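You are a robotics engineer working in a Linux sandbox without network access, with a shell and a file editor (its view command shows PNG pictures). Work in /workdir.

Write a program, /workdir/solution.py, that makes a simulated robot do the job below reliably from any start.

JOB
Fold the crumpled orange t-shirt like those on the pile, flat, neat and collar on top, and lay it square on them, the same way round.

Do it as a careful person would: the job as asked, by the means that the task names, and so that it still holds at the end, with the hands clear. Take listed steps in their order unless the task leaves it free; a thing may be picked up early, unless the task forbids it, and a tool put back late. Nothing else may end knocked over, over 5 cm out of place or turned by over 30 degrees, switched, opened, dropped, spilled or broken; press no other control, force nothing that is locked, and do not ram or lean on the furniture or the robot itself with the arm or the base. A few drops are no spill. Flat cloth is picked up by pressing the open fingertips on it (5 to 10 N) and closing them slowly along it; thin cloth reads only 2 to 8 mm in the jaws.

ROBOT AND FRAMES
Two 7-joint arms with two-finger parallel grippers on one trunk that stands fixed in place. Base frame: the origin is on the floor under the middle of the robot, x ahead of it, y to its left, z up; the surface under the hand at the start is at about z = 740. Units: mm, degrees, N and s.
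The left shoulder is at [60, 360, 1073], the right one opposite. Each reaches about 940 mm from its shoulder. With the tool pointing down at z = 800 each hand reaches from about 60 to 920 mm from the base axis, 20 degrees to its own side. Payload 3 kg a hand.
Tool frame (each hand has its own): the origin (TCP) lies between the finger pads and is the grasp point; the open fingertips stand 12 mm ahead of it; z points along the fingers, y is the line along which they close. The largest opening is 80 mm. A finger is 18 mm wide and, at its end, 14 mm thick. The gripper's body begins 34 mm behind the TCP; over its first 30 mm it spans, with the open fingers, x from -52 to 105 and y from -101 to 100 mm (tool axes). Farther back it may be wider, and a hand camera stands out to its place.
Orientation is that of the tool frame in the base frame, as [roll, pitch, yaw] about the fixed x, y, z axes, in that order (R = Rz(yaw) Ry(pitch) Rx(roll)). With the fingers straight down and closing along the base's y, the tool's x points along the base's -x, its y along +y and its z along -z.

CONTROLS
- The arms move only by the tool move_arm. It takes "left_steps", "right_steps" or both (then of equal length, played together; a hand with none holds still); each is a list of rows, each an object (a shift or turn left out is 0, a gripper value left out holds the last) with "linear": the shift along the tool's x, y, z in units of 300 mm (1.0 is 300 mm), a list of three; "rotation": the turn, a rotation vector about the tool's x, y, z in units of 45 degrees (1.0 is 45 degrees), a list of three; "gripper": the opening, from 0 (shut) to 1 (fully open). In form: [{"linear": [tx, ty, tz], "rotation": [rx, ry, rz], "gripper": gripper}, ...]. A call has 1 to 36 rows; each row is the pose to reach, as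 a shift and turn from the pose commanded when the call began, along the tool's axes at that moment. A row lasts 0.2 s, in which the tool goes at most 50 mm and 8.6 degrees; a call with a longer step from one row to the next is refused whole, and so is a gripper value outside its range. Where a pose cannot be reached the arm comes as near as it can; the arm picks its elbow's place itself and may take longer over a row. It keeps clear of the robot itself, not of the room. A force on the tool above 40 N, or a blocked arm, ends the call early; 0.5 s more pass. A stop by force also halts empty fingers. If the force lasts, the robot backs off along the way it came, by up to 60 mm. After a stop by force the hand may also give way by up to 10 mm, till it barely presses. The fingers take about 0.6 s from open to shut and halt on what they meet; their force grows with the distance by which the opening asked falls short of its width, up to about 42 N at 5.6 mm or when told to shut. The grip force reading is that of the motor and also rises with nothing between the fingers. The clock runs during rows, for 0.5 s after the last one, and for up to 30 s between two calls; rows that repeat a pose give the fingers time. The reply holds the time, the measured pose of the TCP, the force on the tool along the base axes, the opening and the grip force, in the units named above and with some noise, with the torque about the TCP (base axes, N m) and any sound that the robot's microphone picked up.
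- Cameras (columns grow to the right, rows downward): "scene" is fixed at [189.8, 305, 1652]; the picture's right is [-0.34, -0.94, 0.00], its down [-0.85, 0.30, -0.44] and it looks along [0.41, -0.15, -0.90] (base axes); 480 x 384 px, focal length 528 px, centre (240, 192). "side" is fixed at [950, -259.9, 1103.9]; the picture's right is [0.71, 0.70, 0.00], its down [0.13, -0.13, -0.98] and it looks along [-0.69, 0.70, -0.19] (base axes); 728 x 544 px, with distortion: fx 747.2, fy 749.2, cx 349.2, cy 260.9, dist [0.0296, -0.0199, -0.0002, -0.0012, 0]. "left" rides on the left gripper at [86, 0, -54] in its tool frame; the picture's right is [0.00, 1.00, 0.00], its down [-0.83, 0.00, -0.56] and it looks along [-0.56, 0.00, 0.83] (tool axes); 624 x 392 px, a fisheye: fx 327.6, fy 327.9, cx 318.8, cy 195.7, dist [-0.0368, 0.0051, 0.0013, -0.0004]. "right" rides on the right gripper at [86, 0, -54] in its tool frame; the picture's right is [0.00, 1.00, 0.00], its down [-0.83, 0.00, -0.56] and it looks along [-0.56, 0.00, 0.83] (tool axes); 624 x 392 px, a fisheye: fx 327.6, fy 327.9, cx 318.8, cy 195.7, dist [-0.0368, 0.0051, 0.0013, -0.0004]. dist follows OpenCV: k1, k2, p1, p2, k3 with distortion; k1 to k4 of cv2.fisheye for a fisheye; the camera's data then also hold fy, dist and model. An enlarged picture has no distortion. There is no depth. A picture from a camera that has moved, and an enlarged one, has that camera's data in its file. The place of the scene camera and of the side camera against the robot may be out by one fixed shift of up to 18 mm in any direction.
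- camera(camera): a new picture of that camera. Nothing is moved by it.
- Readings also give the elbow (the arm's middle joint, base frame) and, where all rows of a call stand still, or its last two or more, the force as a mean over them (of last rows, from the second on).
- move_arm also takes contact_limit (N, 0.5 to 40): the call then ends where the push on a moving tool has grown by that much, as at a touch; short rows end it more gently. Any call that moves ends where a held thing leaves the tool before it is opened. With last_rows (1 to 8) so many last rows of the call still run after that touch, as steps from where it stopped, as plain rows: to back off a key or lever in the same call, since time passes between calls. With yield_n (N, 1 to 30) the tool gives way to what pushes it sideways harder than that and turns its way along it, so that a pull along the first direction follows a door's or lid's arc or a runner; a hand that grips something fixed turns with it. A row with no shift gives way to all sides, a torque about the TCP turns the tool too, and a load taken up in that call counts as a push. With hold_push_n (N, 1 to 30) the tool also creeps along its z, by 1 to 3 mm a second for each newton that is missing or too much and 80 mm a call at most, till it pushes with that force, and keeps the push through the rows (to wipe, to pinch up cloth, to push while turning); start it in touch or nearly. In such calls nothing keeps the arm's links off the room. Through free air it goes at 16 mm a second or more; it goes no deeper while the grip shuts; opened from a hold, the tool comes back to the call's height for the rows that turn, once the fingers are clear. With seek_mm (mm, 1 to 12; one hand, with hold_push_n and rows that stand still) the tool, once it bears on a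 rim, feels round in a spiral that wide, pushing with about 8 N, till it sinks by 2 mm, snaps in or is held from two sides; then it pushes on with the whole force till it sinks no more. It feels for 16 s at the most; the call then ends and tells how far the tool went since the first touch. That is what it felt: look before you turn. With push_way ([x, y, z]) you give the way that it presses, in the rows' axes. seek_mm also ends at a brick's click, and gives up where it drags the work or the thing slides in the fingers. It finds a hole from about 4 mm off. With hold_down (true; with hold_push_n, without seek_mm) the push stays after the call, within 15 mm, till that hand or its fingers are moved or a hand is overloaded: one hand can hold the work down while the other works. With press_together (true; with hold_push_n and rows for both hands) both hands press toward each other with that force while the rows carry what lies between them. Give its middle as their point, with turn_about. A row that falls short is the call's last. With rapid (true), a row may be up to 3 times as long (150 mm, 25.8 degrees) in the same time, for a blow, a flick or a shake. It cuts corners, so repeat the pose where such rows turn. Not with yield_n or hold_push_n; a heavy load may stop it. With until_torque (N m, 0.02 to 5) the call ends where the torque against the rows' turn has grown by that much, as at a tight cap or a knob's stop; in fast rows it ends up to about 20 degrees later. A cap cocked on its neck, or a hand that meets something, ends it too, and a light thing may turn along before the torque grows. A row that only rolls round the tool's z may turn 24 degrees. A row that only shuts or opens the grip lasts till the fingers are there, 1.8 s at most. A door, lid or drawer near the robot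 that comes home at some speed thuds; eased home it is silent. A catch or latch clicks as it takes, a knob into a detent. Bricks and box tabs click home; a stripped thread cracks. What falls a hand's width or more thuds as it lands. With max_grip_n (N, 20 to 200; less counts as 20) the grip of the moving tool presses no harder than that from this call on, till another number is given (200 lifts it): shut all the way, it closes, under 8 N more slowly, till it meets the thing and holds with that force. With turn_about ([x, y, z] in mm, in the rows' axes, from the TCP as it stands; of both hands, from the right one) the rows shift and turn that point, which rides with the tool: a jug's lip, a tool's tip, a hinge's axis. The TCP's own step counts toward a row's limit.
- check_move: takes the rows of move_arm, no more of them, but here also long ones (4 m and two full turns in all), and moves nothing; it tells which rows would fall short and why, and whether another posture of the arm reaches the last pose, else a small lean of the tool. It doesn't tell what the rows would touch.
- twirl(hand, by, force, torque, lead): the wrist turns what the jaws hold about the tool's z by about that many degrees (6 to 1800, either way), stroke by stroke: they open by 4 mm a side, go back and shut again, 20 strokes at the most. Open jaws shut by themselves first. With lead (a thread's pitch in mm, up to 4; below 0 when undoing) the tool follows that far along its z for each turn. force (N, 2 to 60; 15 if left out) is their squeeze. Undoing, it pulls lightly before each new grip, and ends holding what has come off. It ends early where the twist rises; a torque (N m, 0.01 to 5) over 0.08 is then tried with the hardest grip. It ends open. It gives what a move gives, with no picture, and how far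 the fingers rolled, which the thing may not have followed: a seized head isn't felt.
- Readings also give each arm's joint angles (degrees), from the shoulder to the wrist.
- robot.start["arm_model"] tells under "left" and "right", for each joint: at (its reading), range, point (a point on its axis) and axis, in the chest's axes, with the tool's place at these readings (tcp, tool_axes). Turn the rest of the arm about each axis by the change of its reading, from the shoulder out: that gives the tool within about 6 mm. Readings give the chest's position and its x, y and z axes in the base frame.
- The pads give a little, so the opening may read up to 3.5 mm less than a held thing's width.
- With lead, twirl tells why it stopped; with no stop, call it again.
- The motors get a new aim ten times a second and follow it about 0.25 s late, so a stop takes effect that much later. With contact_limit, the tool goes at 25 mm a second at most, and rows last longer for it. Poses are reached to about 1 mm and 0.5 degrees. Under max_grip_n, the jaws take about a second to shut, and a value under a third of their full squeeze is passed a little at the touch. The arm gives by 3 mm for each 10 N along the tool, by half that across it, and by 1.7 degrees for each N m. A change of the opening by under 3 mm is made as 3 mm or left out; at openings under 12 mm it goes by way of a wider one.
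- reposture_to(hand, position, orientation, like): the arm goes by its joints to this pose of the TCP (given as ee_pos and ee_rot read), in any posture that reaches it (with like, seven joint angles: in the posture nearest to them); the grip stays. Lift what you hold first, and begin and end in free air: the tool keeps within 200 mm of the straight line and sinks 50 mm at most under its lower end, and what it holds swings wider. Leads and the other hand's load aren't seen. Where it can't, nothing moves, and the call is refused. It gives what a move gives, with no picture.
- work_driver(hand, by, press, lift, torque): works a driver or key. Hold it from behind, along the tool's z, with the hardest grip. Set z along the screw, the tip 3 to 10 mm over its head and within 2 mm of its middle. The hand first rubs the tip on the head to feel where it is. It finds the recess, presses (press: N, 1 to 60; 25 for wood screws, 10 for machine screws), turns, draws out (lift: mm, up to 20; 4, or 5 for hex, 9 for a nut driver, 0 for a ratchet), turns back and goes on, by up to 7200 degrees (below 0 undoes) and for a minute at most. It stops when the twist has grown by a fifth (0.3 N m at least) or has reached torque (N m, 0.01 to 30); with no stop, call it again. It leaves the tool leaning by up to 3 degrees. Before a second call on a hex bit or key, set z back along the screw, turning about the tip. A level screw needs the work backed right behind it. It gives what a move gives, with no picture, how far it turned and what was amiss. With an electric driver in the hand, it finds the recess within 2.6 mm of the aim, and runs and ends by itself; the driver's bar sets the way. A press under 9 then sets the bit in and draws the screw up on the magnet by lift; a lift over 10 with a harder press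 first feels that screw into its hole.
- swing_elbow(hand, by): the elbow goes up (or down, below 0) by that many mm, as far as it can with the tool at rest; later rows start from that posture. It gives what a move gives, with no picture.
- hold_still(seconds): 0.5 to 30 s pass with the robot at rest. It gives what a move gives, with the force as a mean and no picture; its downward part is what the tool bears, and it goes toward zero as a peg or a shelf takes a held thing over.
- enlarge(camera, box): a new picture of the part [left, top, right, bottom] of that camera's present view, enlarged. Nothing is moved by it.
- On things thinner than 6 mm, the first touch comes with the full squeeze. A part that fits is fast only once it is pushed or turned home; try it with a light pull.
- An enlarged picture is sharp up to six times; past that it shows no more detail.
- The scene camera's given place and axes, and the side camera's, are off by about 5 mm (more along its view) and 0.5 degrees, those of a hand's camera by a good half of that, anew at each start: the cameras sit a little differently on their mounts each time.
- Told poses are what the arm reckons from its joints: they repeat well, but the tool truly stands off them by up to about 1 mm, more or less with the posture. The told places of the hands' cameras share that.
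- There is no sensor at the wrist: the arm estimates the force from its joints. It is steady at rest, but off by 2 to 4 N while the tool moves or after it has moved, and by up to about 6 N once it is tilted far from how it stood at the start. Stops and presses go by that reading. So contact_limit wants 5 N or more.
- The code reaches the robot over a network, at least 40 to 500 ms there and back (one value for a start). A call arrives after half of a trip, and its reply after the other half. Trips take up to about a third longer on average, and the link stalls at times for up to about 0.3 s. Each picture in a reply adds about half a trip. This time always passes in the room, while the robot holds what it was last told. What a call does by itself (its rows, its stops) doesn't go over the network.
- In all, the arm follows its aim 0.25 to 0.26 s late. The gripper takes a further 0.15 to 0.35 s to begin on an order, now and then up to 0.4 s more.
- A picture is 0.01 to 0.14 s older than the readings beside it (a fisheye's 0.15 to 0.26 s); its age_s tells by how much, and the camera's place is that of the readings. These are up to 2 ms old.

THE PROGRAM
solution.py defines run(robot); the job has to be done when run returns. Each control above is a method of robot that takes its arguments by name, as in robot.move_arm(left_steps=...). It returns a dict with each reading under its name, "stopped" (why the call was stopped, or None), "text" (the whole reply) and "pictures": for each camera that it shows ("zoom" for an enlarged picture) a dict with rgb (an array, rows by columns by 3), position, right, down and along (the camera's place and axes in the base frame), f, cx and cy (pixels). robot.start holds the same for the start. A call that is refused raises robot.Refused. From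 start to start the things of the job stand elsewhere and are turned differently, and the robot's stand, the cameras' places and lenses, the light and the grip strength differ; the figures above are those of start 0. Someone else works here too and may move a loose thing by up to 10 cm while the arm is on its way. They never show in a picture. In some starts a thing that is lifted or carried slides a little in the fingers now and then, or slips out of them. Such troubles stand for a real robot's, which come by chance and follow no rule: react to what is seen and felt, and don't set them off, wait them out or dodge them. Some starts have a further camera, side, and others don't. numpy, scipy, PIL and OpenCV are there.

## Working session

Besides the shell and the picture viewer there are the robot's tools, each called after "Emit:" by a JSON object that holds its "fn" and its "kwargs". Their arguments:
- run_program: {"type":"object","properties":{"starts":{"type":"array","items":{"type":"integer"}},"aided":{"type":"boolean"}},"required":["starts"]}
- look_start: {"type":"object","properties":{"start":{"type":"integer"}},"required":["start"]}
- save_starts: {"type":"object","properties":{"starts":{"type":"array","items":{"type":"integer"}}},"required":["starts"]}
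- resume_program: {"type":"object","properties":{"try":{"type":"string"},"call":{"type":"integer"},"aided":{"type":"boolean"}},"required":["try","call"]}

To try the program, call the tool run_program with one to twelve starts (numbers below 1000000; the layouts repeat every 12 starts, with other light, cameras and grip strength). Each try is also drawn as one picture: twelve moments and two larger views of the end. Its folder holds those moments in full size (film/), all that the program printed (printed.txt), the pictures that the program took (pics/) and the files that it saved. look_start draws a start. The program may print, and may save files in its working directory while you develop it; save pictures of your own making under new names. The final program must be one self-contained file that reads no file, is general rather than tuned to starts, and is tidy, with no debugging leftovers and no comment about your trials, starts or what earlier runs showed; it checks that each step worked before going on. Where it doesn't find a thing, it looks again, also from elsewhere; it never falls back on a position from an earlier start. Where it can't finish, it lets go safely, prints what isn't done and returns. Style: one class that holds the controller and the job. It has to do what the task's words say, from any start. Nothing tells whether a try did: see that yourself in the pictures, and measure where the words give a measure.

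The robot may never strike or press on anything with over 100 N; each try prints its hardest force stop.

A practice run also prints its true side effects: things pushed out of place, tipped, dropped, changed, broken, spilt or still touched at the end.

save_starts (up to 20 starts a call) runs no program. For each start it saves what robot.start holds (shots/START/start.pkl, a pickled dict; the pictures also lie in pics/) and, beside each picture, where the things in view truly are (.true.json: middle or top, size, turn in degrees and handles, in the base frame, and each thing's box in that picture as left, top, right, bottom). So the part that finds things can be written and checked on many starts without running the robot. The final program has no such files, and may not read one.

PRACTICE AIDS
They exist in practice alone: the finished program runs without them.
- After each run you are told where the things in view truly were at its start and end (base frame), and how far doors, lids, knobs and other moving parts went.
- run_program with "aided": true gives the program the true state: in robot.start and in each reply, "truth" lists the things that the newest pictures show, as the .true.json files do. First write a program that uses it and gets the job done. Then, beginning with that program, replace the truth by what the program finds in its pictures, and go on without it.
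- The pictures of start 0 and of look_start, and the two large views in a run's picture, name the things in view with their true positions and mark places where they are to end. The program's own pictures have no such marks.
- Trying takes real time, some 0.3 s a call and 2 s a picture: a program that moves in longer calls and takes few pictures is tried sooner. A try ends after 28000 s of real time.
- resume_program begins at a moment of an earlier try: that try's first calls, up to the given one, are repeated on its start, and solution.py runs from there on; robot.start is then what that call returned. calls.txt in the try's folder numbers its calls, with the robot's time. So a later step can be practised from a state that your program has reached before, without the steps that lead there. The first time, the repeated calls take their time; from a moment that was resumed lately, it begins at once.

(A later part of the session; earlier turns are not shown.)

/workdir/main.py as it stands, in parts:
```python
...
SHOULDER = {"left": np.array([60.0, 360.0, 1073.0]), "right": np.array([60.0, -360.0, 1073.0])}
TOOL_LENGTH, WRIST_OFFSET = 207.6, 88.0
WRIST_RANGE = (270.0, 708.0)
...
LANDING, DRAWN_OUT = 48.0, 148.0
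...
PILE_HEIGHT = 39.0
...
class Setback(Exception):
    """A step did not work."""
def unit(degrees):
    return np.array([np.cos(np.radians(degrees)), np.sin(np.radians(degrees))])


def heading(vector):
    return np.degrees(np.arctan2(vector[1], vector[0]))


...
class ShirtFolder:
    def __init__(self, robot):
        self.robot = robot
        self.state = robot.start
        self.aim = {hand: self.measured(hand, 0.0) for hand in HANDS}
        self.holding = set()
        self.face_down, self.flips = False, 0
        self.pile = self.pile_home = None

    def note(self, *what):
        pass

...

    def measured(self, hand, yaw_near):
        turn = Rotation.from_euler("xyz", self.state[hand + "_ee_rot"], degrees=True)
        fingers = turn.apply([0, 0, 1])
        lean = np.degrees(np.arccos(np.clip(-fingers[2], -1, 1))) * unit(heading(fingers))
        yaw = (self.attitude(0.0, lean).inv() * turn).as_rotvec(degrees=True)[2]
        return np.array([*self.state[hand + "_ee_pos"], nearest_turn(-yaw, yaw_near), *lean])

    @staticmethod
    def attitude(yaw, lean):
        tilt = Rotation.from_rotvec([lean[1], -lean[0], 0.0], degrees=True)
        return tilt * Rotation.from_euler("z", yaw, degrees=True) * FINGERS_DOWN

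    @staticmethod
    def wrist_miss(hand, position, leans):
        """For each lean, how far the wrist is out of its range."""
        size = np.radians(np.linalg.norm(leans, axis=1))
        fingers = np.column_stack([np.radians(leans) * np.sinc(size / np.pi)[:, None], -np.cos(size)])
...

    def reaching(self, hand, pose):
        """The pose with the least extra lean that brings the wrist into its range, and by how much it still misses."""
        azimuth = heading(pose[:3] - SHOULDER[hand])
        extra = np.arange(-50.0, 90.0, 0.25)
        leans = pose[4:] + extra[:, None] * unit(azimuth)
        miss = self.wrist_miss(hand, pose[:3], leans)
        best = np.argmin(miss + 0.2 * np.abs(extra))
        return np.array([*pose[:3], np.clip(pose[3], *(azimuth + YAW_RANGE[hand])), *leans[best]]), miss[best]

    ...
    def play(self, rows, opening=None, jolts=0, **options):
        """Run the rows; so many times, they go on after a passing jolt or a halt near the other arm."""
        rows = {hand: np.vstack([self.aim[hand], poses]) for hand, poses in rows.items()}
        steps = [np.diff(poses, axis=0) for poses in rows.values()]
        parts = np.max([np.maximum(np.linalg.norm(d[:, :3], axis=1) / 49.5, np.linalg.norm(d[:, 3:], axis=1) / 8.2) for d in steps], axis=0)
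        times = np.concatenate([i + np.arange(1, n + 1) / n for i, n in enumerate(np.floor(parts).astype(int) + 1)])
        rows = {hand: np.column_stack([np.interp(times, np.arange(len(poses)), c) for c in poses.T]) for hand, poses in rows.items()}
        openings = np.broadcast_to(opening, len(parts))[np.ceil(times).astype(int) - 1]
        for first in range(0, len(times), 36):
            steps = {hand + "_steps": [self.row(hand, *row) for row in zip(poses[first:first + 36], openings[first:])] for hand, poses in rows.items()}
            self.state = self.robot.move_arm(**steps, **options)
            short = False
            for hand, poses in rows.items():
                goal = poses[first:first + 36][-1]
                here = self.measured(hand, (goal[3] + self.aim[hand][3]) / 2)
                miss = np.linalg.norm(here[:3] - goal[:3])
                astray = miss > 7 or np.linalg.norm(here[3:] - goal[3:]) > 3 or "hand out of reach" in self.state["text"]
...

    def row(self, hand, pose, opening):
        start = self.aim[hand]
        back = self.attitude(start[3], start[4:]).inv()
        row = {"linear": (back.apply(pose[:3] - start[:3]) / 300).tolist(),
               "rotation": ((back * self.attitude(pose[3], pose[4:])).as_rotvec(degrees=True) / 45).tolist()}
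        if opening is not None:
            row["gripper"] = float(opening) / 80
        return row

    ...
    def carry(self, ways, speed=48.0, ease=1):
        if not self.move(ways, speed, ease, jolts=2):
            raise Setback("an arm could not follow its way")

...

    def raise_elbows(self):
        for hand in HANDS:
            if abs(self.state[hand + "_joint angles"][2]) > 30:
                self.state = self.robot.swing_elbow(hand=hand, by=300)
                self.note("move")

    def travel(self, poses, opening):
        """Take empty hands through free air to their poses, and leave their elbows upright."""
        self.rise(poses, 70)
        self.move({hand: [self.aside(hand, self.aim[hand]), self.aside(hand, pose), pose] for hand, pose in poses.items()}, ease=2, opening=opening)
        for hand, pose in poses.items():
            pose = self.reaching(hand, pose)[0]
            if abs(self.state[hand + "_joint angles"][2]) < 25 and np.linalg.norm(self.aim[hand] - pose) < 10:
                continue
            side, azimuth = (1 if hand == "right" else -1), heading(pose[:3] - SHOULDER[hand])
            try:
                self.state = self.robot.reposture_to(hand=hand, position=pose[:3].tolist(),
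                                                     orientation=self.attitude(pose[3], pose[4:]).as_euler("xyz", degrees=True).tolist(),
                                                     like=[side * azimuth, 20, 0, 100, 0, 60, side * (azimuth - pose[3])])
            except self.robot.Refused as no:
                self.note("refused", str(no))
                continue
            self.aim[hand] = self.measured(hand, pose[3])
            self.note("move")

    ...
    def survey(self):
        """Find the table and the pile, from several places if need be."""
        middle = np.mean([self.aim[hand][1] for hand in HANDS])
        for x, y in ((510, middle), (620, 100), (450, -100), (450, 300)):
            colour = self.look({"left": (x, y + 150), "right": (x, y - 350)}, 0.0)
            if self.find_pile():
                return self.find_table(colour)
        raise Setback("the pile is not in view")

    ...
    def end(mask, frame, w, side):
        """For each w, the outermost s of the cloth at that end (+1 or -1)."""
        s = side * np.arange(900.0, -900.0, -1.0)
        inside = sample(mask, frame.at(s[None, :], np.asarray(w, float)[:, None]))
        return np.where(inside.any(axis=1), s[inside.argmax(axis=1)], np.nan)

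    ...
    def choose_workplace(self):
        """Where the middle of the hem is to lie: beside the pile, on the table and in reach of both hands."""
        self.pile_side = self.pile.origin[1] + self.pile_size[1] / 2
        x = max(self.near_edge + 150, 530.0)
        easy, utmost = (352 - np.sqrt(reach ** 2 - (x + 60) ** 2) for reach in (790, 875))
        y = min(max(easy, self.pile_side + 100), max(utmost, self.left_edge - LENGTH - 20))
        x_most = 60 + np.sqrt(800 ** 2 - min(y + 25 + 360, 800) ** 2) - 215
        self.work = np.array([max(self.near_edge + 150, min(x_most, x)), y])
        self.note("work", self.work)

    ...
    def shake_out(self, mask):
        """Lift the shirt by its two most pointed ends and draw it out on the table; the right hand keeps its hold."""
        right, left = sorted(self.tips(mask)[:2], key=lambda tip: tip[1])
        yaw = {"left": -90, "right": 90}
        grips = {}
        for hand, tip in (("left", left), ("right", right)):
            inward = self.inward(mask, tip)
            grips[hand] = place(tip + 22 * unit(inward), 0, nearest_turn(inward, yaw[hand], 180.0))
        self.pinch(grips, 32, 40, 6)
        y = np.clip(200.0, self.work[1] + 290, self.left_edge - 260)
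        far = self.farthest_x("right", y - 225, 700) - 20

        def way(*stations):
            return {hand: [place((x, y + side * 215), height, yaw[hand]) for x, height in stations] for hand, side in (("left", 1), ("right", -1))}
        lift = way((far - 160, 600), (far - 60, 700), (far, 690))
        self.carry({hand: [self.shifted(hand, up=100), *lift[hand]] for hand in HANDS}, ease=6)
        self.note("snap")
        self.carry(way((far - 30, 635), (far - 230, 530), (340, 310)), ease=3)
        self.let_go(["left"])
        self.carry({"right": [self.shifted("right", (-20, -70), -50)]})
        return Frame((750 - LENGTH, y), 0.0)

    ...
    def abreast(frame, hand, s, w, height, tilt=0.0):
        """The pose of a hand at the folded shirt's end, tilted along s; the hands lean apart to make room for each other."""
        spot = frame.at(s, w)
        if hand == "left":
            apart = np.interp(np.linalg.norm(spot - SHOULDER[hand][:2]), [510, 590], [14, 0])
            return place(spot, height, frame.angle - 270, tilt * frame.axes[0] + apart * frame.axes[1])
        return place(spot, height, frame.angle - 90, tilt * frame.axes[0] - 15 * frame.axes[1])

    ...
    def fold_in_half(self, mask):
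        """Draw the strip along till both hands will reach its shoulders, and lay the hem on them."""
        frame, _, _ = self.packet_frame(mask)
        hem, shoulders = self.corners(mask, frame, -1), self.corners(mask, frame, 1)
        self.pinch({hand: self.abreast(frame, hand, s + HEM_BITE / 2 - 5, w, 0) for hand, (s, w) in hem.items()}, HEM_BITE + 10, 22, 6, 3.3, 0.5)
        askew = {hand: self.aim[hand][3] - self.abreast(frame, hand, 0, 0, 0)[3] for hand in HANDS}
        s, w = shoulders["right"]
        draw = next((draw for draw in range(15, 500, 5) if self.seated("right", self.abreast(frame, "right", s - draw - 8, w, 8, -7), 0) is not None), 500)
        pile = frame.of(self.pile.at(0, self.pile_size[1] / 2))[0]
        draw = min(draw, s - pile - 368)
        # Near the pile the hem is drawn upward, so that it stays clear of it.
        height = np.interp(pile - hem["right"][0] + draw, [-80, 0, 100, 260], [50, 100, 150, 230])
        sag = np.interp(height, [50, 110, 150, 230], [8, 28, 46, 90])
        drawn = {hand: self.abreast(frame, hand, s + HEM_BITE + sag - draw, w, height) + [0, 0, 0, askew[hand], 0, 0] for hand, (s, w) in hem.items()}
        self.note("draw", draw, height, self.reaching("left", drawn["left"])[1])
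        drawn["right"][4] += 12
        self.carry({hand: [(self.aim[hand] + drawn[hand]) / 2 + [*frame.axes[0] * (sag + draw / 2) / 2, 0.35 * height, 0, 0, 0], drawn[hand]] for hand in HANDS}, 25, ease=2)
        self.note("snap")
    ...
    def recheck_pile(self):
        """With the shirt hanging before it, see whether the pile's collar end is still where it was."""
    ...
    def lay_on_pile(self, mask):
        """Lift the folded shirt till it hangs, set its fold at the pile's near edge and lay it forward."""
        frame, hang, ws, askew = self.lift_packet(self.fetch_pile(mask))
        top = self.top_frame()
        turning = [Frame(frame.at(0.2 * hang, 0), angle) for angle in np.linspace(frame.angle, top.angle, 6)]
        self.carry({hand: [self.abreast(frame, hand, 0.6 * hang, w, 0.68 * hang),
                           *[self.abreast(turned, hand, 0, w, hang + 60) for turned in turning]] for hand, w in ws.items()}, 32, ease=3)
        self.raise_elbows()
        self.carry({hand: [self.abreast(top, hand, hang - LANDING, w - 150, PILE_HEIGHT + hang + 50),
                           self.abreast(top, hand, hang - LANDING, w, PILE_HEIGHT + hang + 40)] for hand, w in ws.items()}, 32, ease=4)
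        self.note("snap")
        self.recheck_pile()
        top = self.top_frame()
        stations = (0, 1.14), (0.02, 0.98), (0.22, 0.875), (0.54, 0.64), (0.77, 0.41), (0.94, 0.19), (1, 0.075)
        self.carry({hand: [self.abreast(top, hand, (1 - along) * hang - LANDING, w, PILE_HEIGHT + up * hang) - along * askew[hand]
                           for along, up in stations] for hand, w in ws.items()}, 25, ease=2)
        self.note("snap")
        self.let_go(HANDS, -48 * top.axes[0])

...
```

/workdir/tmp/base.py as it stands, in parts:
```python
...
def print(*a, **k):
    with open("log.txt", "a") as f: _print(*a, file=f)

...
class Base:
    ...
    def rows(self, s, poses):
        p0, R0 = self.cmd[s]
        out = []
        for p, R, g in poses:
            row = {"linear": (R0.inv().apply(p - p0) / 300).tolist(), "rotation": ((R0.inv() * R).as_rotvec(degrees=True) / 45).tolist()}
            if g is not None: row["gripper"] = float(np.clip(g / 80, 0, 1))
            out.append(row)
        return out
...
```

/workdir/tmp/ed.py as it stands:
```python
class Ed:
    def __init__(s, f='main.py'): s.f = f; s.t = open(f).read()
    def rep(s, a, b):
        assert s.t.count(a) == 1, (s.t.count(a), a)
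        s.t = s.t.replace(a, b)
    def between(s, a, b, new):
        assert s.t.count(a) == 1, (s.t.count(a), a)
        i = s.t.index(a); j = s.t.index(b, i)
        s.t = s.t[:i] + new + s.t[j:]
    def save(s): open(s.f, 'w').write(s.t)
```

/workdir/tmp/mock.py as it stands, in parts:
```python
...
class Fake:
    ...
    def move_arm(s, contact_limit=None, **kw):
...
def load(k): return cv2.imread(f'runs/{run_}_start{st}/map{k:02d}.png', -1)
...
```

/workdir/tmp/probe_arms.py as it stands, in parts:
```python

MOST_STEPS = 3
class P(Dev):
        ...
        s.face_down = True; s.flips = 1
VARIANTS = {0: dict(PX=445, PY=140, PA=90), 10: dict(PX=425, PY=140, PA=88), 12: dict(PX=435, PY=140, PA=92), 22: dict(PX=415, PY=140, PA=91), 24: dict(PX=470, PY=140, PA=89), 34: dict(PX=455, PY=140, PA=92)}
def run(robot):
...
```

```bash
cd /workdir && cat > tmp/e2.py <<'EOF'
import sys; sys.path.insert(0,'tmp')
from ed import Ed
e=Ed()
e.rep('''TOOL_LENGTH, WRIST_OFFSET = 207.6, 88.0''','''UPPER_ARM, FOREARM, WRIST_OFFSET, TOOL_LENGTH = 327.0, 393.0, 88.0, 207.6''')
e.rep('''        self.pile = self.pile_home = None
''','''        self.pile = self.pile_home = None
        self.right_edge = -np.inf
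''')
e.between('''    @staticmethod
    def wrist_miss''','''    def reaching''','''    def wrist_miss(self, hand, position, leans):
        """For each lean, how far the wrist is out of its range, or so near that the elbow backs out past the table's end."""
        size = np.radians(np.linalg.norm(leans, axis=1))
        fingers = np.column_stack([np.radians(leans) * np.sinc(size / np.pi)[:, None], -np.cos(size)])
        flange = position - SHOULDER[hand] - TOOL_LENGTH * fingers
        across = flange - np.sum(flange * fingers, axis=1, keepdims=True) * fingers
        x, y, z = (flange - WRIST_OFFSET * across / np.linalg.norm(across, axis=1, keepdims=True)).T
        reach = np.sqrt(x ** 2 + y ** 2 + z ** 2)
        due = np.clip(reach, *WRIST_RANGE)
        rise = np.arcsin(z / reach) + np.arccos((UPPER_ARM ** 2 + due ** 2 - FOREARM ** 2) / (2 * UPPER_ARM * due))
        elbow_y = SHOULDER[hand][1] + UPPER_ARM * np.cos(rise) * y / np.hypot(x, y)
        return np.abs(reach - due) + np.maximum(self.right_edge - 55 - elbow_y, 0)

''')
e.between('''        for first in range(0, len(times), 36):''','''    def row(self''','''        first = 0
        while first < len(times):
            going = "right" in rows and np.linalg.norm(rows["right"][-1, :3] - self.aim["right"][:3]) > 105
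            last = first + (3 if going and not self.tuck_elbow() else 36)
            steps = {hand + "_steps": [self.row(hand, *row) for row in zip(poses[first:last], openings[first:])] for hand, poses in rows.items()}
            self.state = self.robot.move_arm(**steps, **options)
            short = False
            for hand, poses in rows.items():
                goal = poses[first:last][-1]
                here = self.measured(hand, (goal[3] + self.aim[hand][3]) / 2)
                miss = np.linalg.norm(here[:3] - goal[:3])
                astray = miss > 7 or np.linalg.norm(here[3:] - goal[3:]) > 3 or "hand out of reach" in self.state["text"]
                self.aim[hand] = here if astray or self.state["stopped"] else goal
                short |= miss > 15
            self.note("move")
            for hand in self.holding:
                if self.state[hand + "_opening"] < 0.8:
                    raise Setback("the shirt slipped from the %s hand" % hand)
            jolt = re.search(r"row (\\d+).*(passed its limit|(meet|near) the other arm)", self.state["text"])
            if jolt and jolts and max(np.linalg.norm(self.state[hand + "_contact_force"]) for hand in rows) < 14:
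                rest = min(first + int(jolt[1]), len(times)) - 1
                return self.play({hand: poses[rest:] for hand, poses in rows.items()}, openings[rest:], jolts - 1, **options)
            if short or self.state["stopped"]:
                return False
            first = last
        return True

    def tuck_elbow(self):
        """Raise the right elbow if it has dodged out to the side, where it could meet the room; tells whether it is up."""
        def out():
            flange = self.aim["right"][:2] - TOOL_LENGTH * np.radians(self.aim["right"][4:])
            shoulder = SHOULDER["right"][:2]
            return (self.state["right_elbow"][:2] - shoulder) @ unit(heading(flange - shoulder) - 90) > 45
        if out():
            self.state = self.robot.swing_elbow(hand="right", by=300)
            self.note("swing")
            self.note("move")
        return not out()

''')
e.between('''    def raise_elbows''','''    def travel''','')
e.between('''        self.carry({hand: [self.abreast(frame, hand, 0.6 * hang, w, 0.68 * hang),''','''        self.note("snap")
        self.recheck_pile()''','''        self.carry({hand: [self.abreast(frame, hand, 0.6 * hang, w, 0.68 * hang),
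                           *[self.abreast(turned, hand, 0, w, hang + 75) for turned in turning],
                           self.abreast(top, hand, hang - LANDING - 70, w - 90, PILE_HEIGHT + hang + 50, 25),
                           self.abreast(top, hand, hang - LANDING - 5, w, PILE_HEIGHT + hang + 40, 25)] for hand, w in ws.items()}, 32, ease=4)
''')
e.rep('''self.abreast(top, hand, (1 - along) * hang - LANDING, w, PILE_HEIGHT + up * hang) - along * askew[hand]
                           for along, up in stations]''','''self.abreast(top, hand, (1 - along) * (hang - 5) - LANDING, w, PILE_HEIGHT + up * hang, 25 * (1 - along))
                           - along * askew[hand] for along, up in stations]''')
e.rep('''self.pile_side + 100), max(utmost''','''self.pile_side + 90), max(utmost''')
e.rep('''np.sqrt(800 ** 2 - min(y + 25 + 360, 800) ** 2)''','''np.sqrt(818 ** 2 - min(y + 25 + 360, 818) ** 2)''')
e.rep('''s - pile - 368)''','''s - pile - 360)''')
e.rep('''((510, middle), (620, 100), (450, -100), (450, 300))''','''((510, middle), (620, middle + 50), (450, middle - 100), (450, middle + 200))''')
e.save()
e=Ed('tmp/probe_arms.py')
e.between('VARIANTS = {0','def run','VARIANTS = {0: dict(PX=460, PY=132, PA=90), 10: dict(PX=480, PY=132, PA=88), 12: dict(PX=455, PY=132, PA=92), 22: dict(PX=415, PY=140, PA=91), 24: dict(PX=470, PY=132, PA=89), 34: dict(PX=435, PY=132, PA=92)}\n')
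e.rep('MOST_STEPS = 3','MOST_STEPS = 2')
e.save()
EOF
python tmp/e2.py; python - <<'EOF'
import pickle,numpy as np
for s in range(12):
    d=pickle.load(open(f'/workdir/shots/{s}/start.pkl','rb')); print(s,d['left_ee_pos'],d['right_ee_pos'])
EOF
cat tmp/mock.py; cat main.py tmp/dev.py tmp/probe_arms.py > solution.py; for s in 0 5 11; do python tmp/mock.py 020 $s | tail -3; done
```

```text
0 [450.3, 507.4, 1035.1] [570.5, 20.5, 1107.1]
1 [571.6, 159.2, 1096.1] [536.4, -342.0, 1053.2]
2 [654.7, 198.4, 1053.5] [549.5, -291.4, 1064.8]
3 [443.3, 288.9, 1003.6] [562.3, -218.4, 1066.6]
4 [612.2, 337.3, 1098.1] [583.7, -256.2, 1071.1]
5 [654.9, 134.9, 1000.9] [530.4, -359.7, 1084.5]
6 [580.0, 237.1, 1058.7] [466.1, -320.2, 1032.2]
7 [484.5, 231.6, 1036.1] [641.1, -229.7, 1073.9]
8 [500.4, 449.4, 1083.5] [555.8, -112.3, 1004.2]
9 [527.5, 195.3, 1099.8] [526.8, -210.5, 1004.2]
10 [331.6, 500.3, 1099.5] [405.7, 62.7, 1100.6]
11 [644.4, 40.7, 1012.9] [425.1, -483.8, 1066.7]
# dry run of main.py on recorded maps: python tmp/mock.py RUN start [v]
import sys, pickle, cv2, numpy as np
sys.path.insert(0, '.')
import main; from main import *
run_, st = sys.argv[1], int(sys.argv[2]); V = len(sys.argv) > 3
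np.set_printoptions(precision=1, suppress=True, legacy="1.25", linewidth=200)
class Fake:
    class Refused(Exception): pass
    def __init__(s):
        s.start = pickle.load(open(f'shots/{st}/start.pkl', 'rb')); s.s = dict(s.start); s.s['text'] = ''; s.s['stopped'] = None; s.t = 0
    def move_arm(s, contact_limit=None, **kw):
        s.s = dict(s.s); n = 0
        for h in HANDS:
            rows = kw.get(h + '_steps')
            if not rows: continue
            n = len(rows); assert n <= 36
            R = Rotation.from_euler('xyz', s.s[h + '_ee_rot'], degrees=True); p = np.array(s.s[h + '_ee_pos']); lp, lR = p, R
            for r in rows:
                q = p + R.apply(np.array(r['linear']) * 300); Q = R * Rotation.from_rotvec(np.array(r['rotation']) * 45, degrees=True)
                assert np.linalg.norm(q - lp) <= 50 and np.degrees((lR.inv() * Q).magnitude()) <= 8.6
                low = (q + Q.apply([(105, 0, -34), (-52, 0, -34), (25, 100, -34), (25, -100, -34), (-25, 100, -34), (-25, -100, -34)]))[:, 2].min() - 740
                if low < 4: print('   LOW', h, q, round(low))
                lp, lR = q, Q
            s.s[h + '_ee_pos'] = q.tolist(); s.s[h + '_ee_rot'] = Q.as_euler('xyz', degrees=True).tolist()
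            if 'gripper' in r: s.s[h + '_opening'] = max(r['gripper'] * 80, 6)
        s.t += n * .2 + .8; s.s['time'] = s.t
        return s.s
    def camera(s, camera): return {'pictures': {camera: None}}
def load(k): return cv2.imread(f'runs/{run_}_start{st}/map{k:02d}.png', -1)
class M(ShirtFolder):
    k = 1
    def note(s, tag, *w):
        if tag == 'draw': s.draw = int(w[0])
        if tag == 'move':
            miss = [round(s.reaching(h, s.aim[h])[1]) for h in HANDS]
            if V or max(miss) > 0: print('  ', *[s.aim[h].round() for h in HANDS], miss, round(s.robot.t))
        elif tag not in ('map', 'snap', 'hands') and (V or tag not in ('pile', 'chest', 'hem', 'work', 'packet', 'corners', 'spots')): print(tag, *[round(x, 1) if isinstance(x, float) else x for x in w])
    def orange_share(s, *a): return 0
    def lay_flaw(s, m): ShirtFolder.lay_flaw(s, m); return 0
    def strip_flaw(s, m): ShirtFolder.strip_flaw(s, m); return 0
    def let_go(s, *a): ShirtFolder.let_go(s, *a); s.k += 1
    def glance(s, hands, height):
        if s.k < 5 or (s.k == 5 and not s.holding): s.col = load(s.k)[..., 2::-1].astype(np.float32)
        else:
            m = np.roll(load(5)[..., 3] == 255, s.draw // 2, axis=1)
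            m &= MAP_Y > MAP_Y[m].max() - 355
            a, b = s.pile.of_map()
            m = (m if s.k < 7 else False) | ((abs(a) < 178) & (abs(b) < 141))
            s.col = np.where(m[..., None], np.float32([200, 100, 50]), np.float32([200, 200, 200]))
            if s.k >= 7: s.col[(abs(a - (-90 if s.k == 7 else 10)) < 10) & (abs(b) < 66)] = (100, 60, 55)
        return s.col
    def merged(s, h): return s.col
m = M(Fake()); m.run(); print('work', m.work, 'time', m.robot.t)
table 270.0 918.0 -376.0
STEP spread_out 0 False
inspect [10.  0.] 0.0 [183. 177. 139. 139.] front [183. 183. 183. 183. 183. 183. 183.] back [-178. -178. -178.] left [140. 140. 140.] right [-139. -139. -139.]
end
work [ 566. -178.] time 248.79999999999987
inspect [10.  0.] 0.0 [182. 176. 140. 140.] front [183. 183. 183. 183. 183. 183. 183.] back [-177. -177. -177.] left [140. 140. 140.] right [-140. -140. -140.]
end
work [ 530.  -294.2] time 251.59999999999988Traceback (most recent call last):
  File "/workdir/tmp/mock.py", line 53, in <module>
    m = M(Fake()); m.run(); print('work', m.work, 'time', m.robot.t)
                   ~~~~~^^
  File "/workdir/main.py", line 975, in run
    step()
    ~~~~^^
  File "/workdir/main.py", line 960, in fold
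    step(mask)
    ~~~~^^^^^^
  File "/workdir/main.py", line 618, in spread_out
    self.turn_crosswise(self.shake_out(mask))
                        ~~~~~~~~~~~~~~^^^^^^
  File "/workdir/main.py", line 635, in shake_out
    self.carry({hand: [self.shifted(hand, up=100), *lift[hand]] for hand in HANDS}, ease=6)
    ~~~~~~~~~~^^^^^^^^^^^^^^^^^^^^^^^^^^^^^^^^^^^^^^^^^^^^^^^^^^^^^^^^^^^^^^^^^^^^^^^^^^^^^
  File "/workdir/main.py", line 277, in carry
    if not self.move(ways, speed, ease, jolts=2):
           ~~~~~~~~~^^^^^^^^^^^^^^^^^^^^^^^^^^^^
  File "/workdir/main.py", line 215, in move
    return self.play({hand: along(hand, np.interp(marks, total, fine)) for hand in ways}, opening, **options)
           ~~~~~~~~~^^^^^^^^^^^^^^^^^^^^^^^^^^^^^^^^^^^^^^^^^^^^^^^^^^^^^^^^^^^^^^^^^^^^^^^^^^^^^^^^^^^^^^^^^
  File "/workdir/main.py", line 228, in play
    last = first + (3 if going and not self.tuck_elbow() else 36)
                                       ~~~~~~~~~~~~~~~^^
  File "/workdir/main.py", line 259, in tuck_elbow
    self.state = self.robot.swing_elbow(hand="right", by=300)
                 ^^^^^^^^^^^^^^^^^^^^^^
AttributeError: 'Fake' object has no attribute 'swing_elbow'
```

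```bash
cd /workdir && sed -i "s/s.s\['stopped'\] = None; s.t = 0/s.s['stopped'] = None; s.t = 0; s.s['right_elbow'] = [60, -360, 1400]/" tmp/mock.py && for s in 0 10; do python tmp/mock.py 020 $s | tail -22; done
```

```text
table 270.0 918.0 -376.0
STEP spread_out 0 False
shoulder [574. 260.]
STEP fold_near_side 0 False
lay flaws [0.6 0.9 2.3 0.8 0.2 0.  1.1]
STEP fold_far_side 1 True
strip flaws [0.4 1.4 0.5] [[-1, 0, 2, 5, 3, 3, 3, 3, 1, 1, 0, -6], [6, 4, 3, 2, 4, 2, 0, 0, 2, 6, 8, 1]]
STEP fold_in_half 1 True
dip left -1.4
dip right -1.5
draw 411.8 230.0 0.0
STEP lay_on_pile 1 True
aside 0 -12.6
dip left -4.4
dip right -4.5
recheck [-0. -0.] 0.0 282.0
inspect [-90.4   0.8] -0.6 [184. 178. 141. 141.] front [184. 184. 184. 183. 184. 184. 184.] back [-177. -178. -177.] left [141. 141. 140.] right [-140. -140. -141.]
inspect [ 9.6 -0.1] -0.6 [184. 178. 141. 141.] front [184. 184. 184. 183. 184. 184. 184.] back [-177. -178. -177.] left [141. 141. 140.] right [-140. -140. -141.]
end
work [481.2 129.2] time 212.6
table 274.0 916.0 -376.0
STEP spread_out 0 False
shoulder [590. 316.]
STEP fold_near_side 0 False
lay flaws [0.4 1.3 0.4 0.8 0.1 1.7 0.9]
STEP fold_far_side 1 True
strip flaws [1.7 8.3 1.8] [[0, 2, 4, 6, 5, 6, 7, 2, 2, 0, -4, -8], [-1, 3, 7, 11, 8, 5, 2, -2, -8, 2, 8, -27]]
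STEP fold_in_half 1 True
dip left -1.4
dip right -1.5
draw 409.3 230.0 0.0
STEP lay_on_pile 1 True
aside 0 -5.9
dip left -4.4
dip right -4.5
recheck [ 0. -0.] 0.0 282.0
inspect [-90.2   0.7] -0.9 [184. 178. 141. 141.] front [184. 184. 184. 184. 183. 183. 184.] back [-177. -177. -177.] left [141. 141. 141.] right [-140. -140. -140.]
inspect [9.8 0. ] -0.9 [184. 178. 141. 141.] front [184. 184. 184. 184. 183. 183. 184.] back [-177. -177. -177.] left [141. 141. 141.] right [-140. -140. -140.]
end
work [480.7 129.8] time 211.99999999999997
```

Emit:
{"fn": "run_program", "kwargs": {"starts": [0,10,12,22,24,34], "aided": true}}

```text
start 0: the program ran to its end; ended at 106 s after 39 calls; force stops 0; side effects: gate is still touched; picture: runs/025_start0/film.png
truly, at the start (base frame, mm): orange t-shirt middle [465.0, 389.0, 768.0], its own corners (two of the hem, then the upper outer ends) [[378.0, 175.0, 745.0], [296.0, 610.0, 742.0], [575.0, 418.0, 745.0], [549.0, 347.0, 741.0]], the middle of its top edge [528.0, 412.0, 779.0], 27% lying open; folded orange t-shirt middle [480.0, -94.0, 769.0], turned -89.0 degrees; folded orange t-shirt middle [486.0, -102.0, 749.0], turned -91.0 degrees
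truly, at the end (base frame, mm): orange t-shirt middle [770.0, 743.0, 778.0], its own corners (two of the hem, then the upper outer ends) [[678.0, 724.0, 741.0], [682.0, 845.0, 742.0], [777.0, 824.0, 741.0], [738.0, 627.0, 741.0]], the middle of its top edge [801.0, 741.0, 755.0], 14% lying open; folded orange t-shirt middle [480.0, -94.0, 769.0], turned -89.0 degrees; folded orange t-shirt middle [486.0, -102.0, 749.0], turned -91.0 degrees
Trying again: an arm could not follow its way
Not done: the shirt could not be folded

start 10: the program ran to its end; ended at 99 s after 38 calls; force stops 0; side effects: none; picture: runs/025_start10/film.png
truly, at the start (base frame, mm): orange t-shirt middle [478.0, 388.0, 768.0], its own corners (two of the hem, then the upper outer ends) [[401.0, 171.0, 745.0], [300.0, 601.0, 742.0], [587.0, 422.0, 745.0], [563.0, 350.0, 741.0]], the middle of its top edge [539.0, 414.0, 779.0], 26% lying open; folded orange t-shirt middle [480.0, -94.0, 769.0], turned -89.0 degrees; folded orange t-shirt middle [486.0, -102.0, 749.0], turned -91.0 degrees
truly, at the end (base frame, mm): orange t-shirt middle [750.0, 744.0, 778.0], its own corners (two of the hem, then the upper outer ends) [[640.0, 748.0, 747.0], [724.0, 842.0, 741.0], [780.0, 824.0, 741.0], [726.0, 608.0, 741.0]], the middle of its top edge [759.0, 711.0, 749.0], 15% lying open; folded orange t-shirt middle [480.0, -94.0, 769.0], turned -89.0 degrees; folded orange t-shirt middle [486.0, -102.0, 749.0], turned -91.0 degrees
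Trying again: an arm could not follow its way
Not done: the shirt could not be folded

start 12: the program ran to its end; ended at 103 s after 40 calls; force stops 0; side effects: gate is still touched; picture: runs/025_start12/film.png
truly, at the start (base frame, mm): orange t-shirt middle [465.0, 389.0, 768.0], its own corners (two of the hem, then the upper outer ends) [[378.0, 175.0, 745.0], [296.0, 610.0, 742.0], [575.0, 418.0, 745.0], [549.0, 347.0, 741.0]], the middle of its top edge [528.0, 412.0, 779.0], 27% lying open; folded orange t-shirt middle [480.0, -94.0, 769.0], turned -89.0 degrees; folded orange t-shirt middle [486.0, -102.0, 749.0], turned -91.0 degrees
truly, at the end (base frame, mm): orange t-shirt middle [758.0, 740.0, 781.0], its own corners (two of the hem, then the upper outer ends) [[642.0, 742.0, 748.0], [737.0, 869.0, 742.0], [774.0, 809.0, 741.0], [719.0, 605.0, 741.0]], the middle of its top edge [774.0, 734.0, 746.0], 14% lying open; folded orange t-shirt middle [480.0, -94.0, 769.0], turned -89.0 degrees; folded orange t-shirt middle [486.0, -102.0, 749.0], turned -91.0 degrees
Trying again: an arm could not follow its way
Not done: the shirt could not be folded

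start 22: the program ran to its end; ended at 130 s after 49 calls; force stops 0; side effects: gate is still touched; picture: runs/025_start22/film.png
truly, at the start (base frame, mm): orange t-shirt middle [477.0, 388.0, 768.0], its own corners (two of the hem, then the upper outer ends) [[400.0, 171.0, 745.0], [300.0, 602.0, 742.0], [587.0, 422.0, 745.0], [563.0, 350.0, 741.0]], the middle of its top edge [539.0, 414.0, 779.0], 26% lying open; folded orange t-shirt middle [480.0, -94.0, 769.0], turned -89.0 degrees; folded orange t-shirt middle [486.0, -102.0, 749.0], turned -91.0 degrees
truly, at the end (base frame, mm): orange t-shirt middle [760.0, 743.0, 779.0], its own corners (two of the hem, then the upper outer ends) [[687.0, 774.0, 742.0], [736.0, 876.0, 742.0], [768.0, 799.0, 741.0], [718.0, 618.0, 741.0]], the middle of its top edge [788.0, 725.0, 752.0], 14% lying open; folded orange t-shirt middle [480.0, -94.0, 769.0], turned -89.0 degrees; folded orange t-shirt middle [486.0, -102.0, 749.0], turned -91.0 degrees
Trying again: an arm could not follow its way
Not done: the shirt could not be folded

start 24: the program ran to its end; ended at 110 s after 39 calls; force stops 0; side effects: gate is still touched; picture: runs/025_start24/film.png
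truly, at the start (base frame, mm): orange t-shirt middle [464.0, 389.0, 768.0], its own corners (two of the hem, then the upper outer ends) [[378.0, 175.0, 745.0], [296.0, 610.0, 742.0], [575.0, 418.0, 745.0], [549.0, 347.0, 741.0]], the middle of its top edge [527.0, 412.0, 779.0], 27% lying open; folded orange t-shirt middle [480.0, -94.0, 769.0], turned -89.0 degrees; folded orange t-shirt middle [486.0, -102.0, 749.0], turned -91.0 degrees
truly, at the end (base frame, mm): orange t-shirt middle [762.0, 744.0, 778.0], its own corners (two of the hem, then the upper outer ends) [[680.0, 688.0, 748.0], [752.0, 878.0, 745.0], [767.0, 809.0, 741.0], [693.0, 633.0, 743.0]], the middle of its top edge [816.0, 767.0, 748.0], 14% lying open; folded orange t-shirt middle [480.0, -94.0, 769.0], turned -89.0 degrees; folded orange t-shirt middle [486.0, -102.0, 749.0], turned -91.0 degrees
Trying again: an arm could not follow its way
Not done: the shirt could not be folded

start 34: the program ran to its end; ended at 112 s after 42 calls; force stops 0; side effects: gate is still touched; picture: runs/025_start34/film.png
truly, at the start (base frame, mm): orange t-shirt middle [478.0, 388.0, 768.0], its own corners (two of the hem, then the upper outer ends) [[401.0, 171.0, 745.0], [300.0, 601.0, 742.0], [587.0, 422.0, 745.0], [563.0, 350.0, 741.0]], the middle of its top edge [539.0, 414.0, 779.0], 26% lying open; folded orange t-shirt middle [480.0, -94.0, 769.0], turned -89.0 degrees; folded orange t-shirt middle [486.0, -102.0, 749.0], turned -91.0 degrees
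truly, at the end (base frame, mm): orange t-shirt middle [761.0, 750.0, 782.0], its own corners (two of the hem, then the upper outer ends) [[729.0, 785.0, 742.0], [698.0, 875.0, 742.0], [774.0, 838.0, 741.0], [718.0, 705.0, 741.0]], the middle of its top edge [831.0, 779.0, 742.0], 12% lying open; folded orange t-shirt middle [480.0, -94.0, 769.0], turned -89.0 degrees; folded orange t-shirt middle [486.0, -102.0, 749.0], turned -91.0 degrees
Trying again: an arm could not follow its way
Not done: the shirt could not be folded
```

```bash
cd /workdir && for s in 0 24; do sed -n '/STEP fold_in_half/,$p' runs/025_start$s/log.txt | cut -c1-290; echo; done;  grep -h '!!' runs/025_start*/log.txt | cut -c1-330
```

```text
STEP fold_in_half 1 True
packet [460. 134.] 90.0 661.0 273.0 0.0
corners [  -2. -114.] [  0. 113.]
corners [ 661. -110.] [661. 109.]
  #18 t=43.3 (186) l[574,145,836] F[1,-2,1] o47.9 j[15,121,39,-153] r[347,146,834] F[0,-1,0] o47.9 j[7,123,28,92]
  #19 t=44.5 (187) l[574,145,776] F[-1,-2,1] o47.9 j[13,120,33,-152] r[348,146,774] F[-1,-1,-1] o47.9 j[3,120,23,96]
  #20 t=47.3 (189) l[574,144,754] F[0,-1,1] o47.9 j[12,119,31,-151] r[348,147,754] F[-1,0,4] o47.9 j[2,119,21,98]
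dip left 1.2
dip right 0.0
  #21 t=48.3 (189) l[574,144,756] F[1,-2,0] o47.9 j[14,119,30,-152] r[348,146,755] F[-1,1,2] o48.1 j[2,119,23,97]
  #22 t=51.0 (191) l[574,155,756] F[1,-2,1] o0.0 j[14,120,30,-153] r[348,156,754] F[0,-1,-1] o0.0 j[3,116,25,97]
  #23 t=52.0 (191) l[574,154,756] F[1,-2,1] o0.0 j[14,120,30,-153] r[348,156,754] F[0,-1,-1] o0.0 j[3,116,25,97]
draw 387.1 230.0 0.0
  #24 t=57.1 (194) l[576,-128,985] F[1,0,1] o0.0 j[22,84,64,-129] r[349,-126,982] F[-1,0,0] o0.0 j[-8,162,41,69]
  #25 t=60.6 (196) l[575,190,965] F[1,-2,0] o0.0 j[18,127,46,-160] r[347,191,962] F[0,-1,0] o0.0 j[-1,115,44,79]
corners [ 275. -110.] [275. 109.]
  #26 t=64.0 (197) l[570,368,772] F[2,-2,1] o0.0 j[7,123,40,-176] r[351,367,769] F[-1,-1,1] o0.0 j[0,61,50,82]
  #27 t=65.5 (198) l[570,368,772] F[2,-2,1] o40.0 j[7,123,40,-176] r[351,367,769] F[-1,-1,1] o40.0 j[0,62,50,82]
  #28 t=67.8 (200) l[570,431,852] F[1,-2,-1] o40.0 j[4,124,50,-184] r[350,430,849] F[-1,-1,-1] o40.0 j[0,48,51,82]
work [474.  137.9]
  #29 t=74.6 (202) l[494,638,1292] F[2,-2,0] o80.1 j[-12,79,110,-32] r[454,138,1292] F[0,-1,0] o80.1 j[7,48,110,52]
pile [478.5 -93.1] 0.6 [356. 282.]
STEP lay_on_pile 1 True
  #30 t=77.1 (204) l[424,379,1293] F[1,-2,0] o80.1 j[3,106,111,-4] r[449,-94,1292] F[-1,0,1] o80.1 j[0,90,108,32]
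pile [478.5 -93.1] 0.6 [356. 282.]
aside 0 -5.2
packet [460.  74.] 90.0 335.0 273.0 0.0
corners [ 335. -110.] [335. 109.]
  #31 t=83.9 (207) l[570,388,849] F[-1,-3,1] o60.0 j[-5,124,50,-189] r[351,387,847] F[0,-2,0] o60.0 j[8,55,61,77]
  #32 t=85.4 (208) l[570,387,789] F[0,-2,1] o60.0 j[-3,123,43,-189] r[351,387,786] F[-1,0,1] o60.0 j[7,51,57,78]
  #33 t=89.4 (210) l[570,387,756] F[1,-2,0] o60.0 j[-3,122,40,-190] r[351,387,757] F[-2,-1,1] o59.8 j[6,48,56,79]
  #34 t=91.1 (211) l[570,388,755] F[1,-3,0] o60.2 j[-3,122,38,-189] r[351,387,757] F[-2,-1,0] o59.8 j[6,48,56,78]
dip left -1.3
dip right -0.4
  #35 t=92.1 (211) l[570,388,756] F[0,-3,0] o60.0 j[-4,123,38,-188] r[351,387,758] F[-1,-2,-1] o60.0 j[6,52,53,80]
  #36 t=94.7 (213) l[570,375,756] F[1,-1,0] o0.0 j[-3,123,38,-187] r[354,374,758] F[-1,0,-1] o0.0 j[6,59,50,81]
  #37 t=95.7 (213) l[570,375,756] F[1,-1,0] o0.0 j[-3,123,38,-187] r[354,374,758] F[-1,0,-1] o0.0 j[6,59,50,81]
  #38 t=97.6 (214) l[572,317,866] F[0,-2,0] o0.0 j[-2,124,51,-177] r[349,316,866] F[0,-1,-1] o0.0 j[9,84,49,86]
  #39 t=105.7 (218) l[295,92,1125] F[1,-2,0] o0.0 j[34,138,95,-76] r[298,-131,1123] F[0,-2,0] o0.0 j[-18,144,82,-58] !! ['stopped in row 33 (right hand): the arm was blocked (forearm on something outside); the commanded pose is now the measured one']
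SETBACK an arm could not follow its way

STEP fold_in_half 1 True
packet [470. 133.] 89.0 663.0 273.0 0.0
corners [   0. -113.] [ -1. 114.]
corners [ 663. -109.] [662. 110.]
  #18 t=44.7 (193) l[582,147,832] F[0,0,0] o48.0 j[16,121,38,-153] r[354,146,834] F[0,-1,0] o48.0 j[4,122,28,89]
  #19 t=46.1 (194) l[582,147,772] F[1,0,0] o48.0 j[14,119,32,-151] r[354,146,775] F[0,0,1] o48.0 j[0,120,22,94]
  #20 t=48.7 (195) l[582,147,753] F[0,1,5] o48.0 j[13,118,30,-150] r[355,146,754] F[-1,-1,4] o48.0 j[-1,119,20,95]
dip left 0.0
dip right 0.2
  #21 t=49.7 (196) l[582,147,754] F[0,0,6] o48.0 j[14,119,29,-152] r[354,146,755] F[1,-3,4] o47.7 j[0,118,23,94]
  #22 t=52.4 (197) l[582,155,753] F[2,-3,2] o0.0 j[14,120,28,-152] r[354,156,755] F[1,0,1] o0.0 j[0,116,24,94]
  #23 t=53.4 (198) l[582,155,753] F[0,-3,3] o0.0 j[14,120,28,-152] r[354,156,755] F[1,0,1] o0.0 j[0,116,24,94]
draw 391.6 230.0 0.0
  #24 t=58.6 (200) l[578,-132,979] F[2,0,-1] o0.0 j[24,82,64,-129] r[350,-131,983] F[0,1,0] o0.0 j[-11,162,42,70]
  #25 t=62.1 (202) l[583,186,961] F[1,-1,0] o0.0 j[18,125,47,-160] r[356,187,964] F[0,0,2] o0.0 j[-5,114,44,77]
corners [ 272. -116.] [272. 103.]
  #26 t=65.5 (204) l[588,365,769] F[0,1,0] o0.0 j[9,122,37,-175] r[369,364,771] F[1,1,2] o0.0 j[-3,58,51,80]
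  #27 t=66.9 (204) l[588,365,770] F[0,1,0] o40.0 j[9,122,37,-175] r[369,365,771] F[1,0,3] o40.0 j[-3,59,50,80]
  #28 t=69.9 (206) l[590,427,850] F[2,-1,0] o40.0 j[9,122,46,-183] r[370,428,851] F[1,0,1] o40.0 j[-4,48,49,81]
work [477.8 133.4]
  #29 t=77.3 (209) l[497,634,1292] F[0,0,0] o80.1 j[-8,79,110,-31] r[458,134,1292] F[1,1,3] o80.1 j[4,46,112,51]
pile [472.7 -97.6] 1.3 [356. 282.]
STEP lay_on_pile 1 True
  #30 t=79.8 (210) l[428,380,1291] F[2,0,0] o80.1 j[6,106,110,-5] r[443,-98,1293] F[-1,1,2] o80.1 j[-2,91,108,32]
pile [472.7 -97.6] 1.3 [356. 282.]
aside 0 -8.5
packet [475.5  68.9] 89.0 336.0 273.0 0.0
corners [ 336. -109.] [336. 110.]
  #31 t=87.2 (214) l[588,384,847] F[0,0,0] o60.1 j[0,123,46,-188] r[370,386,849] F[0,0,1] o60.1 j[5,55,58,74]
  #32 t=89.2 (215) l[588,385,787] F[2,-1,0] o60.1 j[0,122,39,-188] r[369,385,787] F[0,0,2] o60.1 j[4,52,55,75]
  #33 t=92.9 (217) l[588,385,756] F[-1,0,-1] o60.1 j[1,121,36,-188] r[369,385,757] F[1,2,1] o60.1 j[4,48,54,75]
  #34 t=94.5 (218) l[588,385,756] F[-1,0,0] o60.1 j[1,121,36,-188] r[369,386,757] F[1,0,1] o60.1 j[3,48,54,76]
dip left -0.0
dip right -0.3
  #35 t=95.5 (219) l[588,385,757] F[-1,0,-1] o60.1 j[0,122,35,-186] r[369,386,757] F[2,0,1] o60.1 j[3,52,50,76]
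  #36 t=98.1 (220) l[588,372,758] F[2,0,0] o0.0 j[0,122,35,-185] r[372,373,758] F[0,1,1] o0.0 j[3,58,47,77]
  #37 t=99.2 (221) l[588,372,758] F[2,0,0] o0.0 j[0,122,35,-185] r[372,373,758] F[0,1,1] o0.0 j[3,58,47,77]
  #38 t=101.0 (222) l[591,310,867] F[1,1,0] o0.0 j[2,123,47,-176] r[368,314,866] F[2,1,1] o0.0 j[6,83,49,84]
  #39 t=109.5 (227) l[294,94,1127] F[0,-1,1] o0.0 j[42,138,101,-81] r[301,-127,1125] F[-1,-1,3] o0.0 j[-20,143,82,-58] !! ['stopped in row 33 (right hand): the arm was blocked (forearm on something outside); the commanded pose is now the measured one']
SETBACK an arm could not follow its way

  #39 t=105.7 (218) l[295,92,1125] F[1,-2,0] o0.0 j[34,138,95,-76] r[298,-131,1123] F[0,-2,0] o0.0 j[-18,144,82,-58] !! ['stopped in row 33 (right hand): the arm was blocked (forearm on something outside); the commanded pose is now the measured one']
  #38 t=99.2 (226) l[306,108,1124] F[3,-3,0] o0.0 j[42,138,101,-84] r[309,-116,1121] F[0,1,0] o0.0 j[-20,142,80,-57] !! ['stopped in row 34 (right hand): the arm was blocked (forearm on something outside); the commanded pose is now the measured one']
  #40 t=102.7 (227) l[307,102,1127] F[2,-1,0] o0.0 j[4,140,84,-64] r[311,-116,1129] F[0,1,4] o0.0 j[-22,141,80,-55] !! ['stopped in row 32 (right hand): the arm was blocked (forearm on something outside); the commanded pose is now the measured one']
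  #27 t=73.8 (211) l[510,435,850] F[2,0,0] o40.0 j[-3,136,44,-187] r[291,428,832] F[-1,0,1] o40.0 j[47,44,69,95] !! ['right hand SHORT: row 6 (row 6: the arm would meet the other arm; short by 20.0 mm and 1.0 degrees)']
  #28 t=75.1 (212) l[510,434,850] F[2,0,0] o40.0 j[-3,136,44,-187] r[291,428,832] F[-1,0,1] o40.0 j[47,44,69,95] !! ['right hand SHORT: row 1']
  #30 t=79.2 (214) l[510,434,850] F[2,0,2] o80.0 j[-3,136,44,-187] r[291,309,832] F[-1,0,-2] o80.0 j[18,94,41,100] !! ['right hand SHORT: row 1']
  #32 t=82.9 (216) l[510,439,859] F[0,-1,-1] o80.0 j[-4,136,45,-184] r[295,187,841] F[-1,0,-2] o80.0 j[16,121,29,102] !! ['right hand SHORT: row 1']
  #34 t=86.0 (217) l[508,465,914] F[1,-2,1] o80.0 j[-6,134,53,-164] r[315,181,898] F[-1,0,0] o80.0 j[22,121,34,88] !! ['right hand SHORT: row 1']
  #39 t=105.0 (227) l[514,394,848] F[1,-1,0] o60.1 j[-13,136,45,-191] r[294,378,848] F[-2,-2,0] o60.1 j[35,60,70,94] !! ['right hand SHORT: row 31 (row 31: the arm would meet the other arm; short by 12.0 mm and 0.0 degrees)']
  #47 t=120.2 (234) l[514,379,757] F[1,0,1] o0.0 j[-11,134,34,-192] r[294,376,758] F[-1,0,1] o0.0 j[10,59,56,89] !! ['right hand SHORT: row 1']
  #49 t=129.3 (239) l[310,121,1126] F[2,0,2] o0.0 j[5,141,85,-67] r[314,-100,1126] F[0,0,0] o0.0 j[-25,140,78,-53] !! ['stopped in row 30 (right hand): the arm was blocked (forearm on something outside); the commanded pose is now the measured one']
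  #39 t=109.5 (227) l[294,94,1127] F[0,-1,1] o0.0 j[42,138,101,-81] r[301,-127,1125] F[-1,-1,3] o0.0 j[-20,143,82,-58] !! ['stopped in row 33 (right hand): the arm was blocked (forearm on something outside); the commanded pose is now the measured one']
  #28 t=68.4 (193) l[522,403,770] F[0,-1,-1] o40.0 j[-5,133,35,-185] r[302,409,772] F[1,1,2] o40.0 j[51,43,70,94] !! ['left hand SHORT: row 2 (row 2: the arm would meet the other arm; short by 13.0 mm and 0.0 degrees)']
  #30 t=72.0 (195) l[522,403,810] F[0,-1,-1] o40.0 j[-5,134,40,-184] r[303,408,809] F[1,1,0] o40.0 j[23,50,62,89] !! ['right hand SHORT: row 1']
  #42 t=111.7 (214) l[300,105,1127] F[0,0,-2] o0.0 j[1,141,84,-62] r[303,-116,1126] F[1,-2,1] o0.0 j[-20,143,80,-56] !! ['stopped in row 32 (right hand): the arm was blocked (forearm on something outside); the commanded pose is now the measured one']
```

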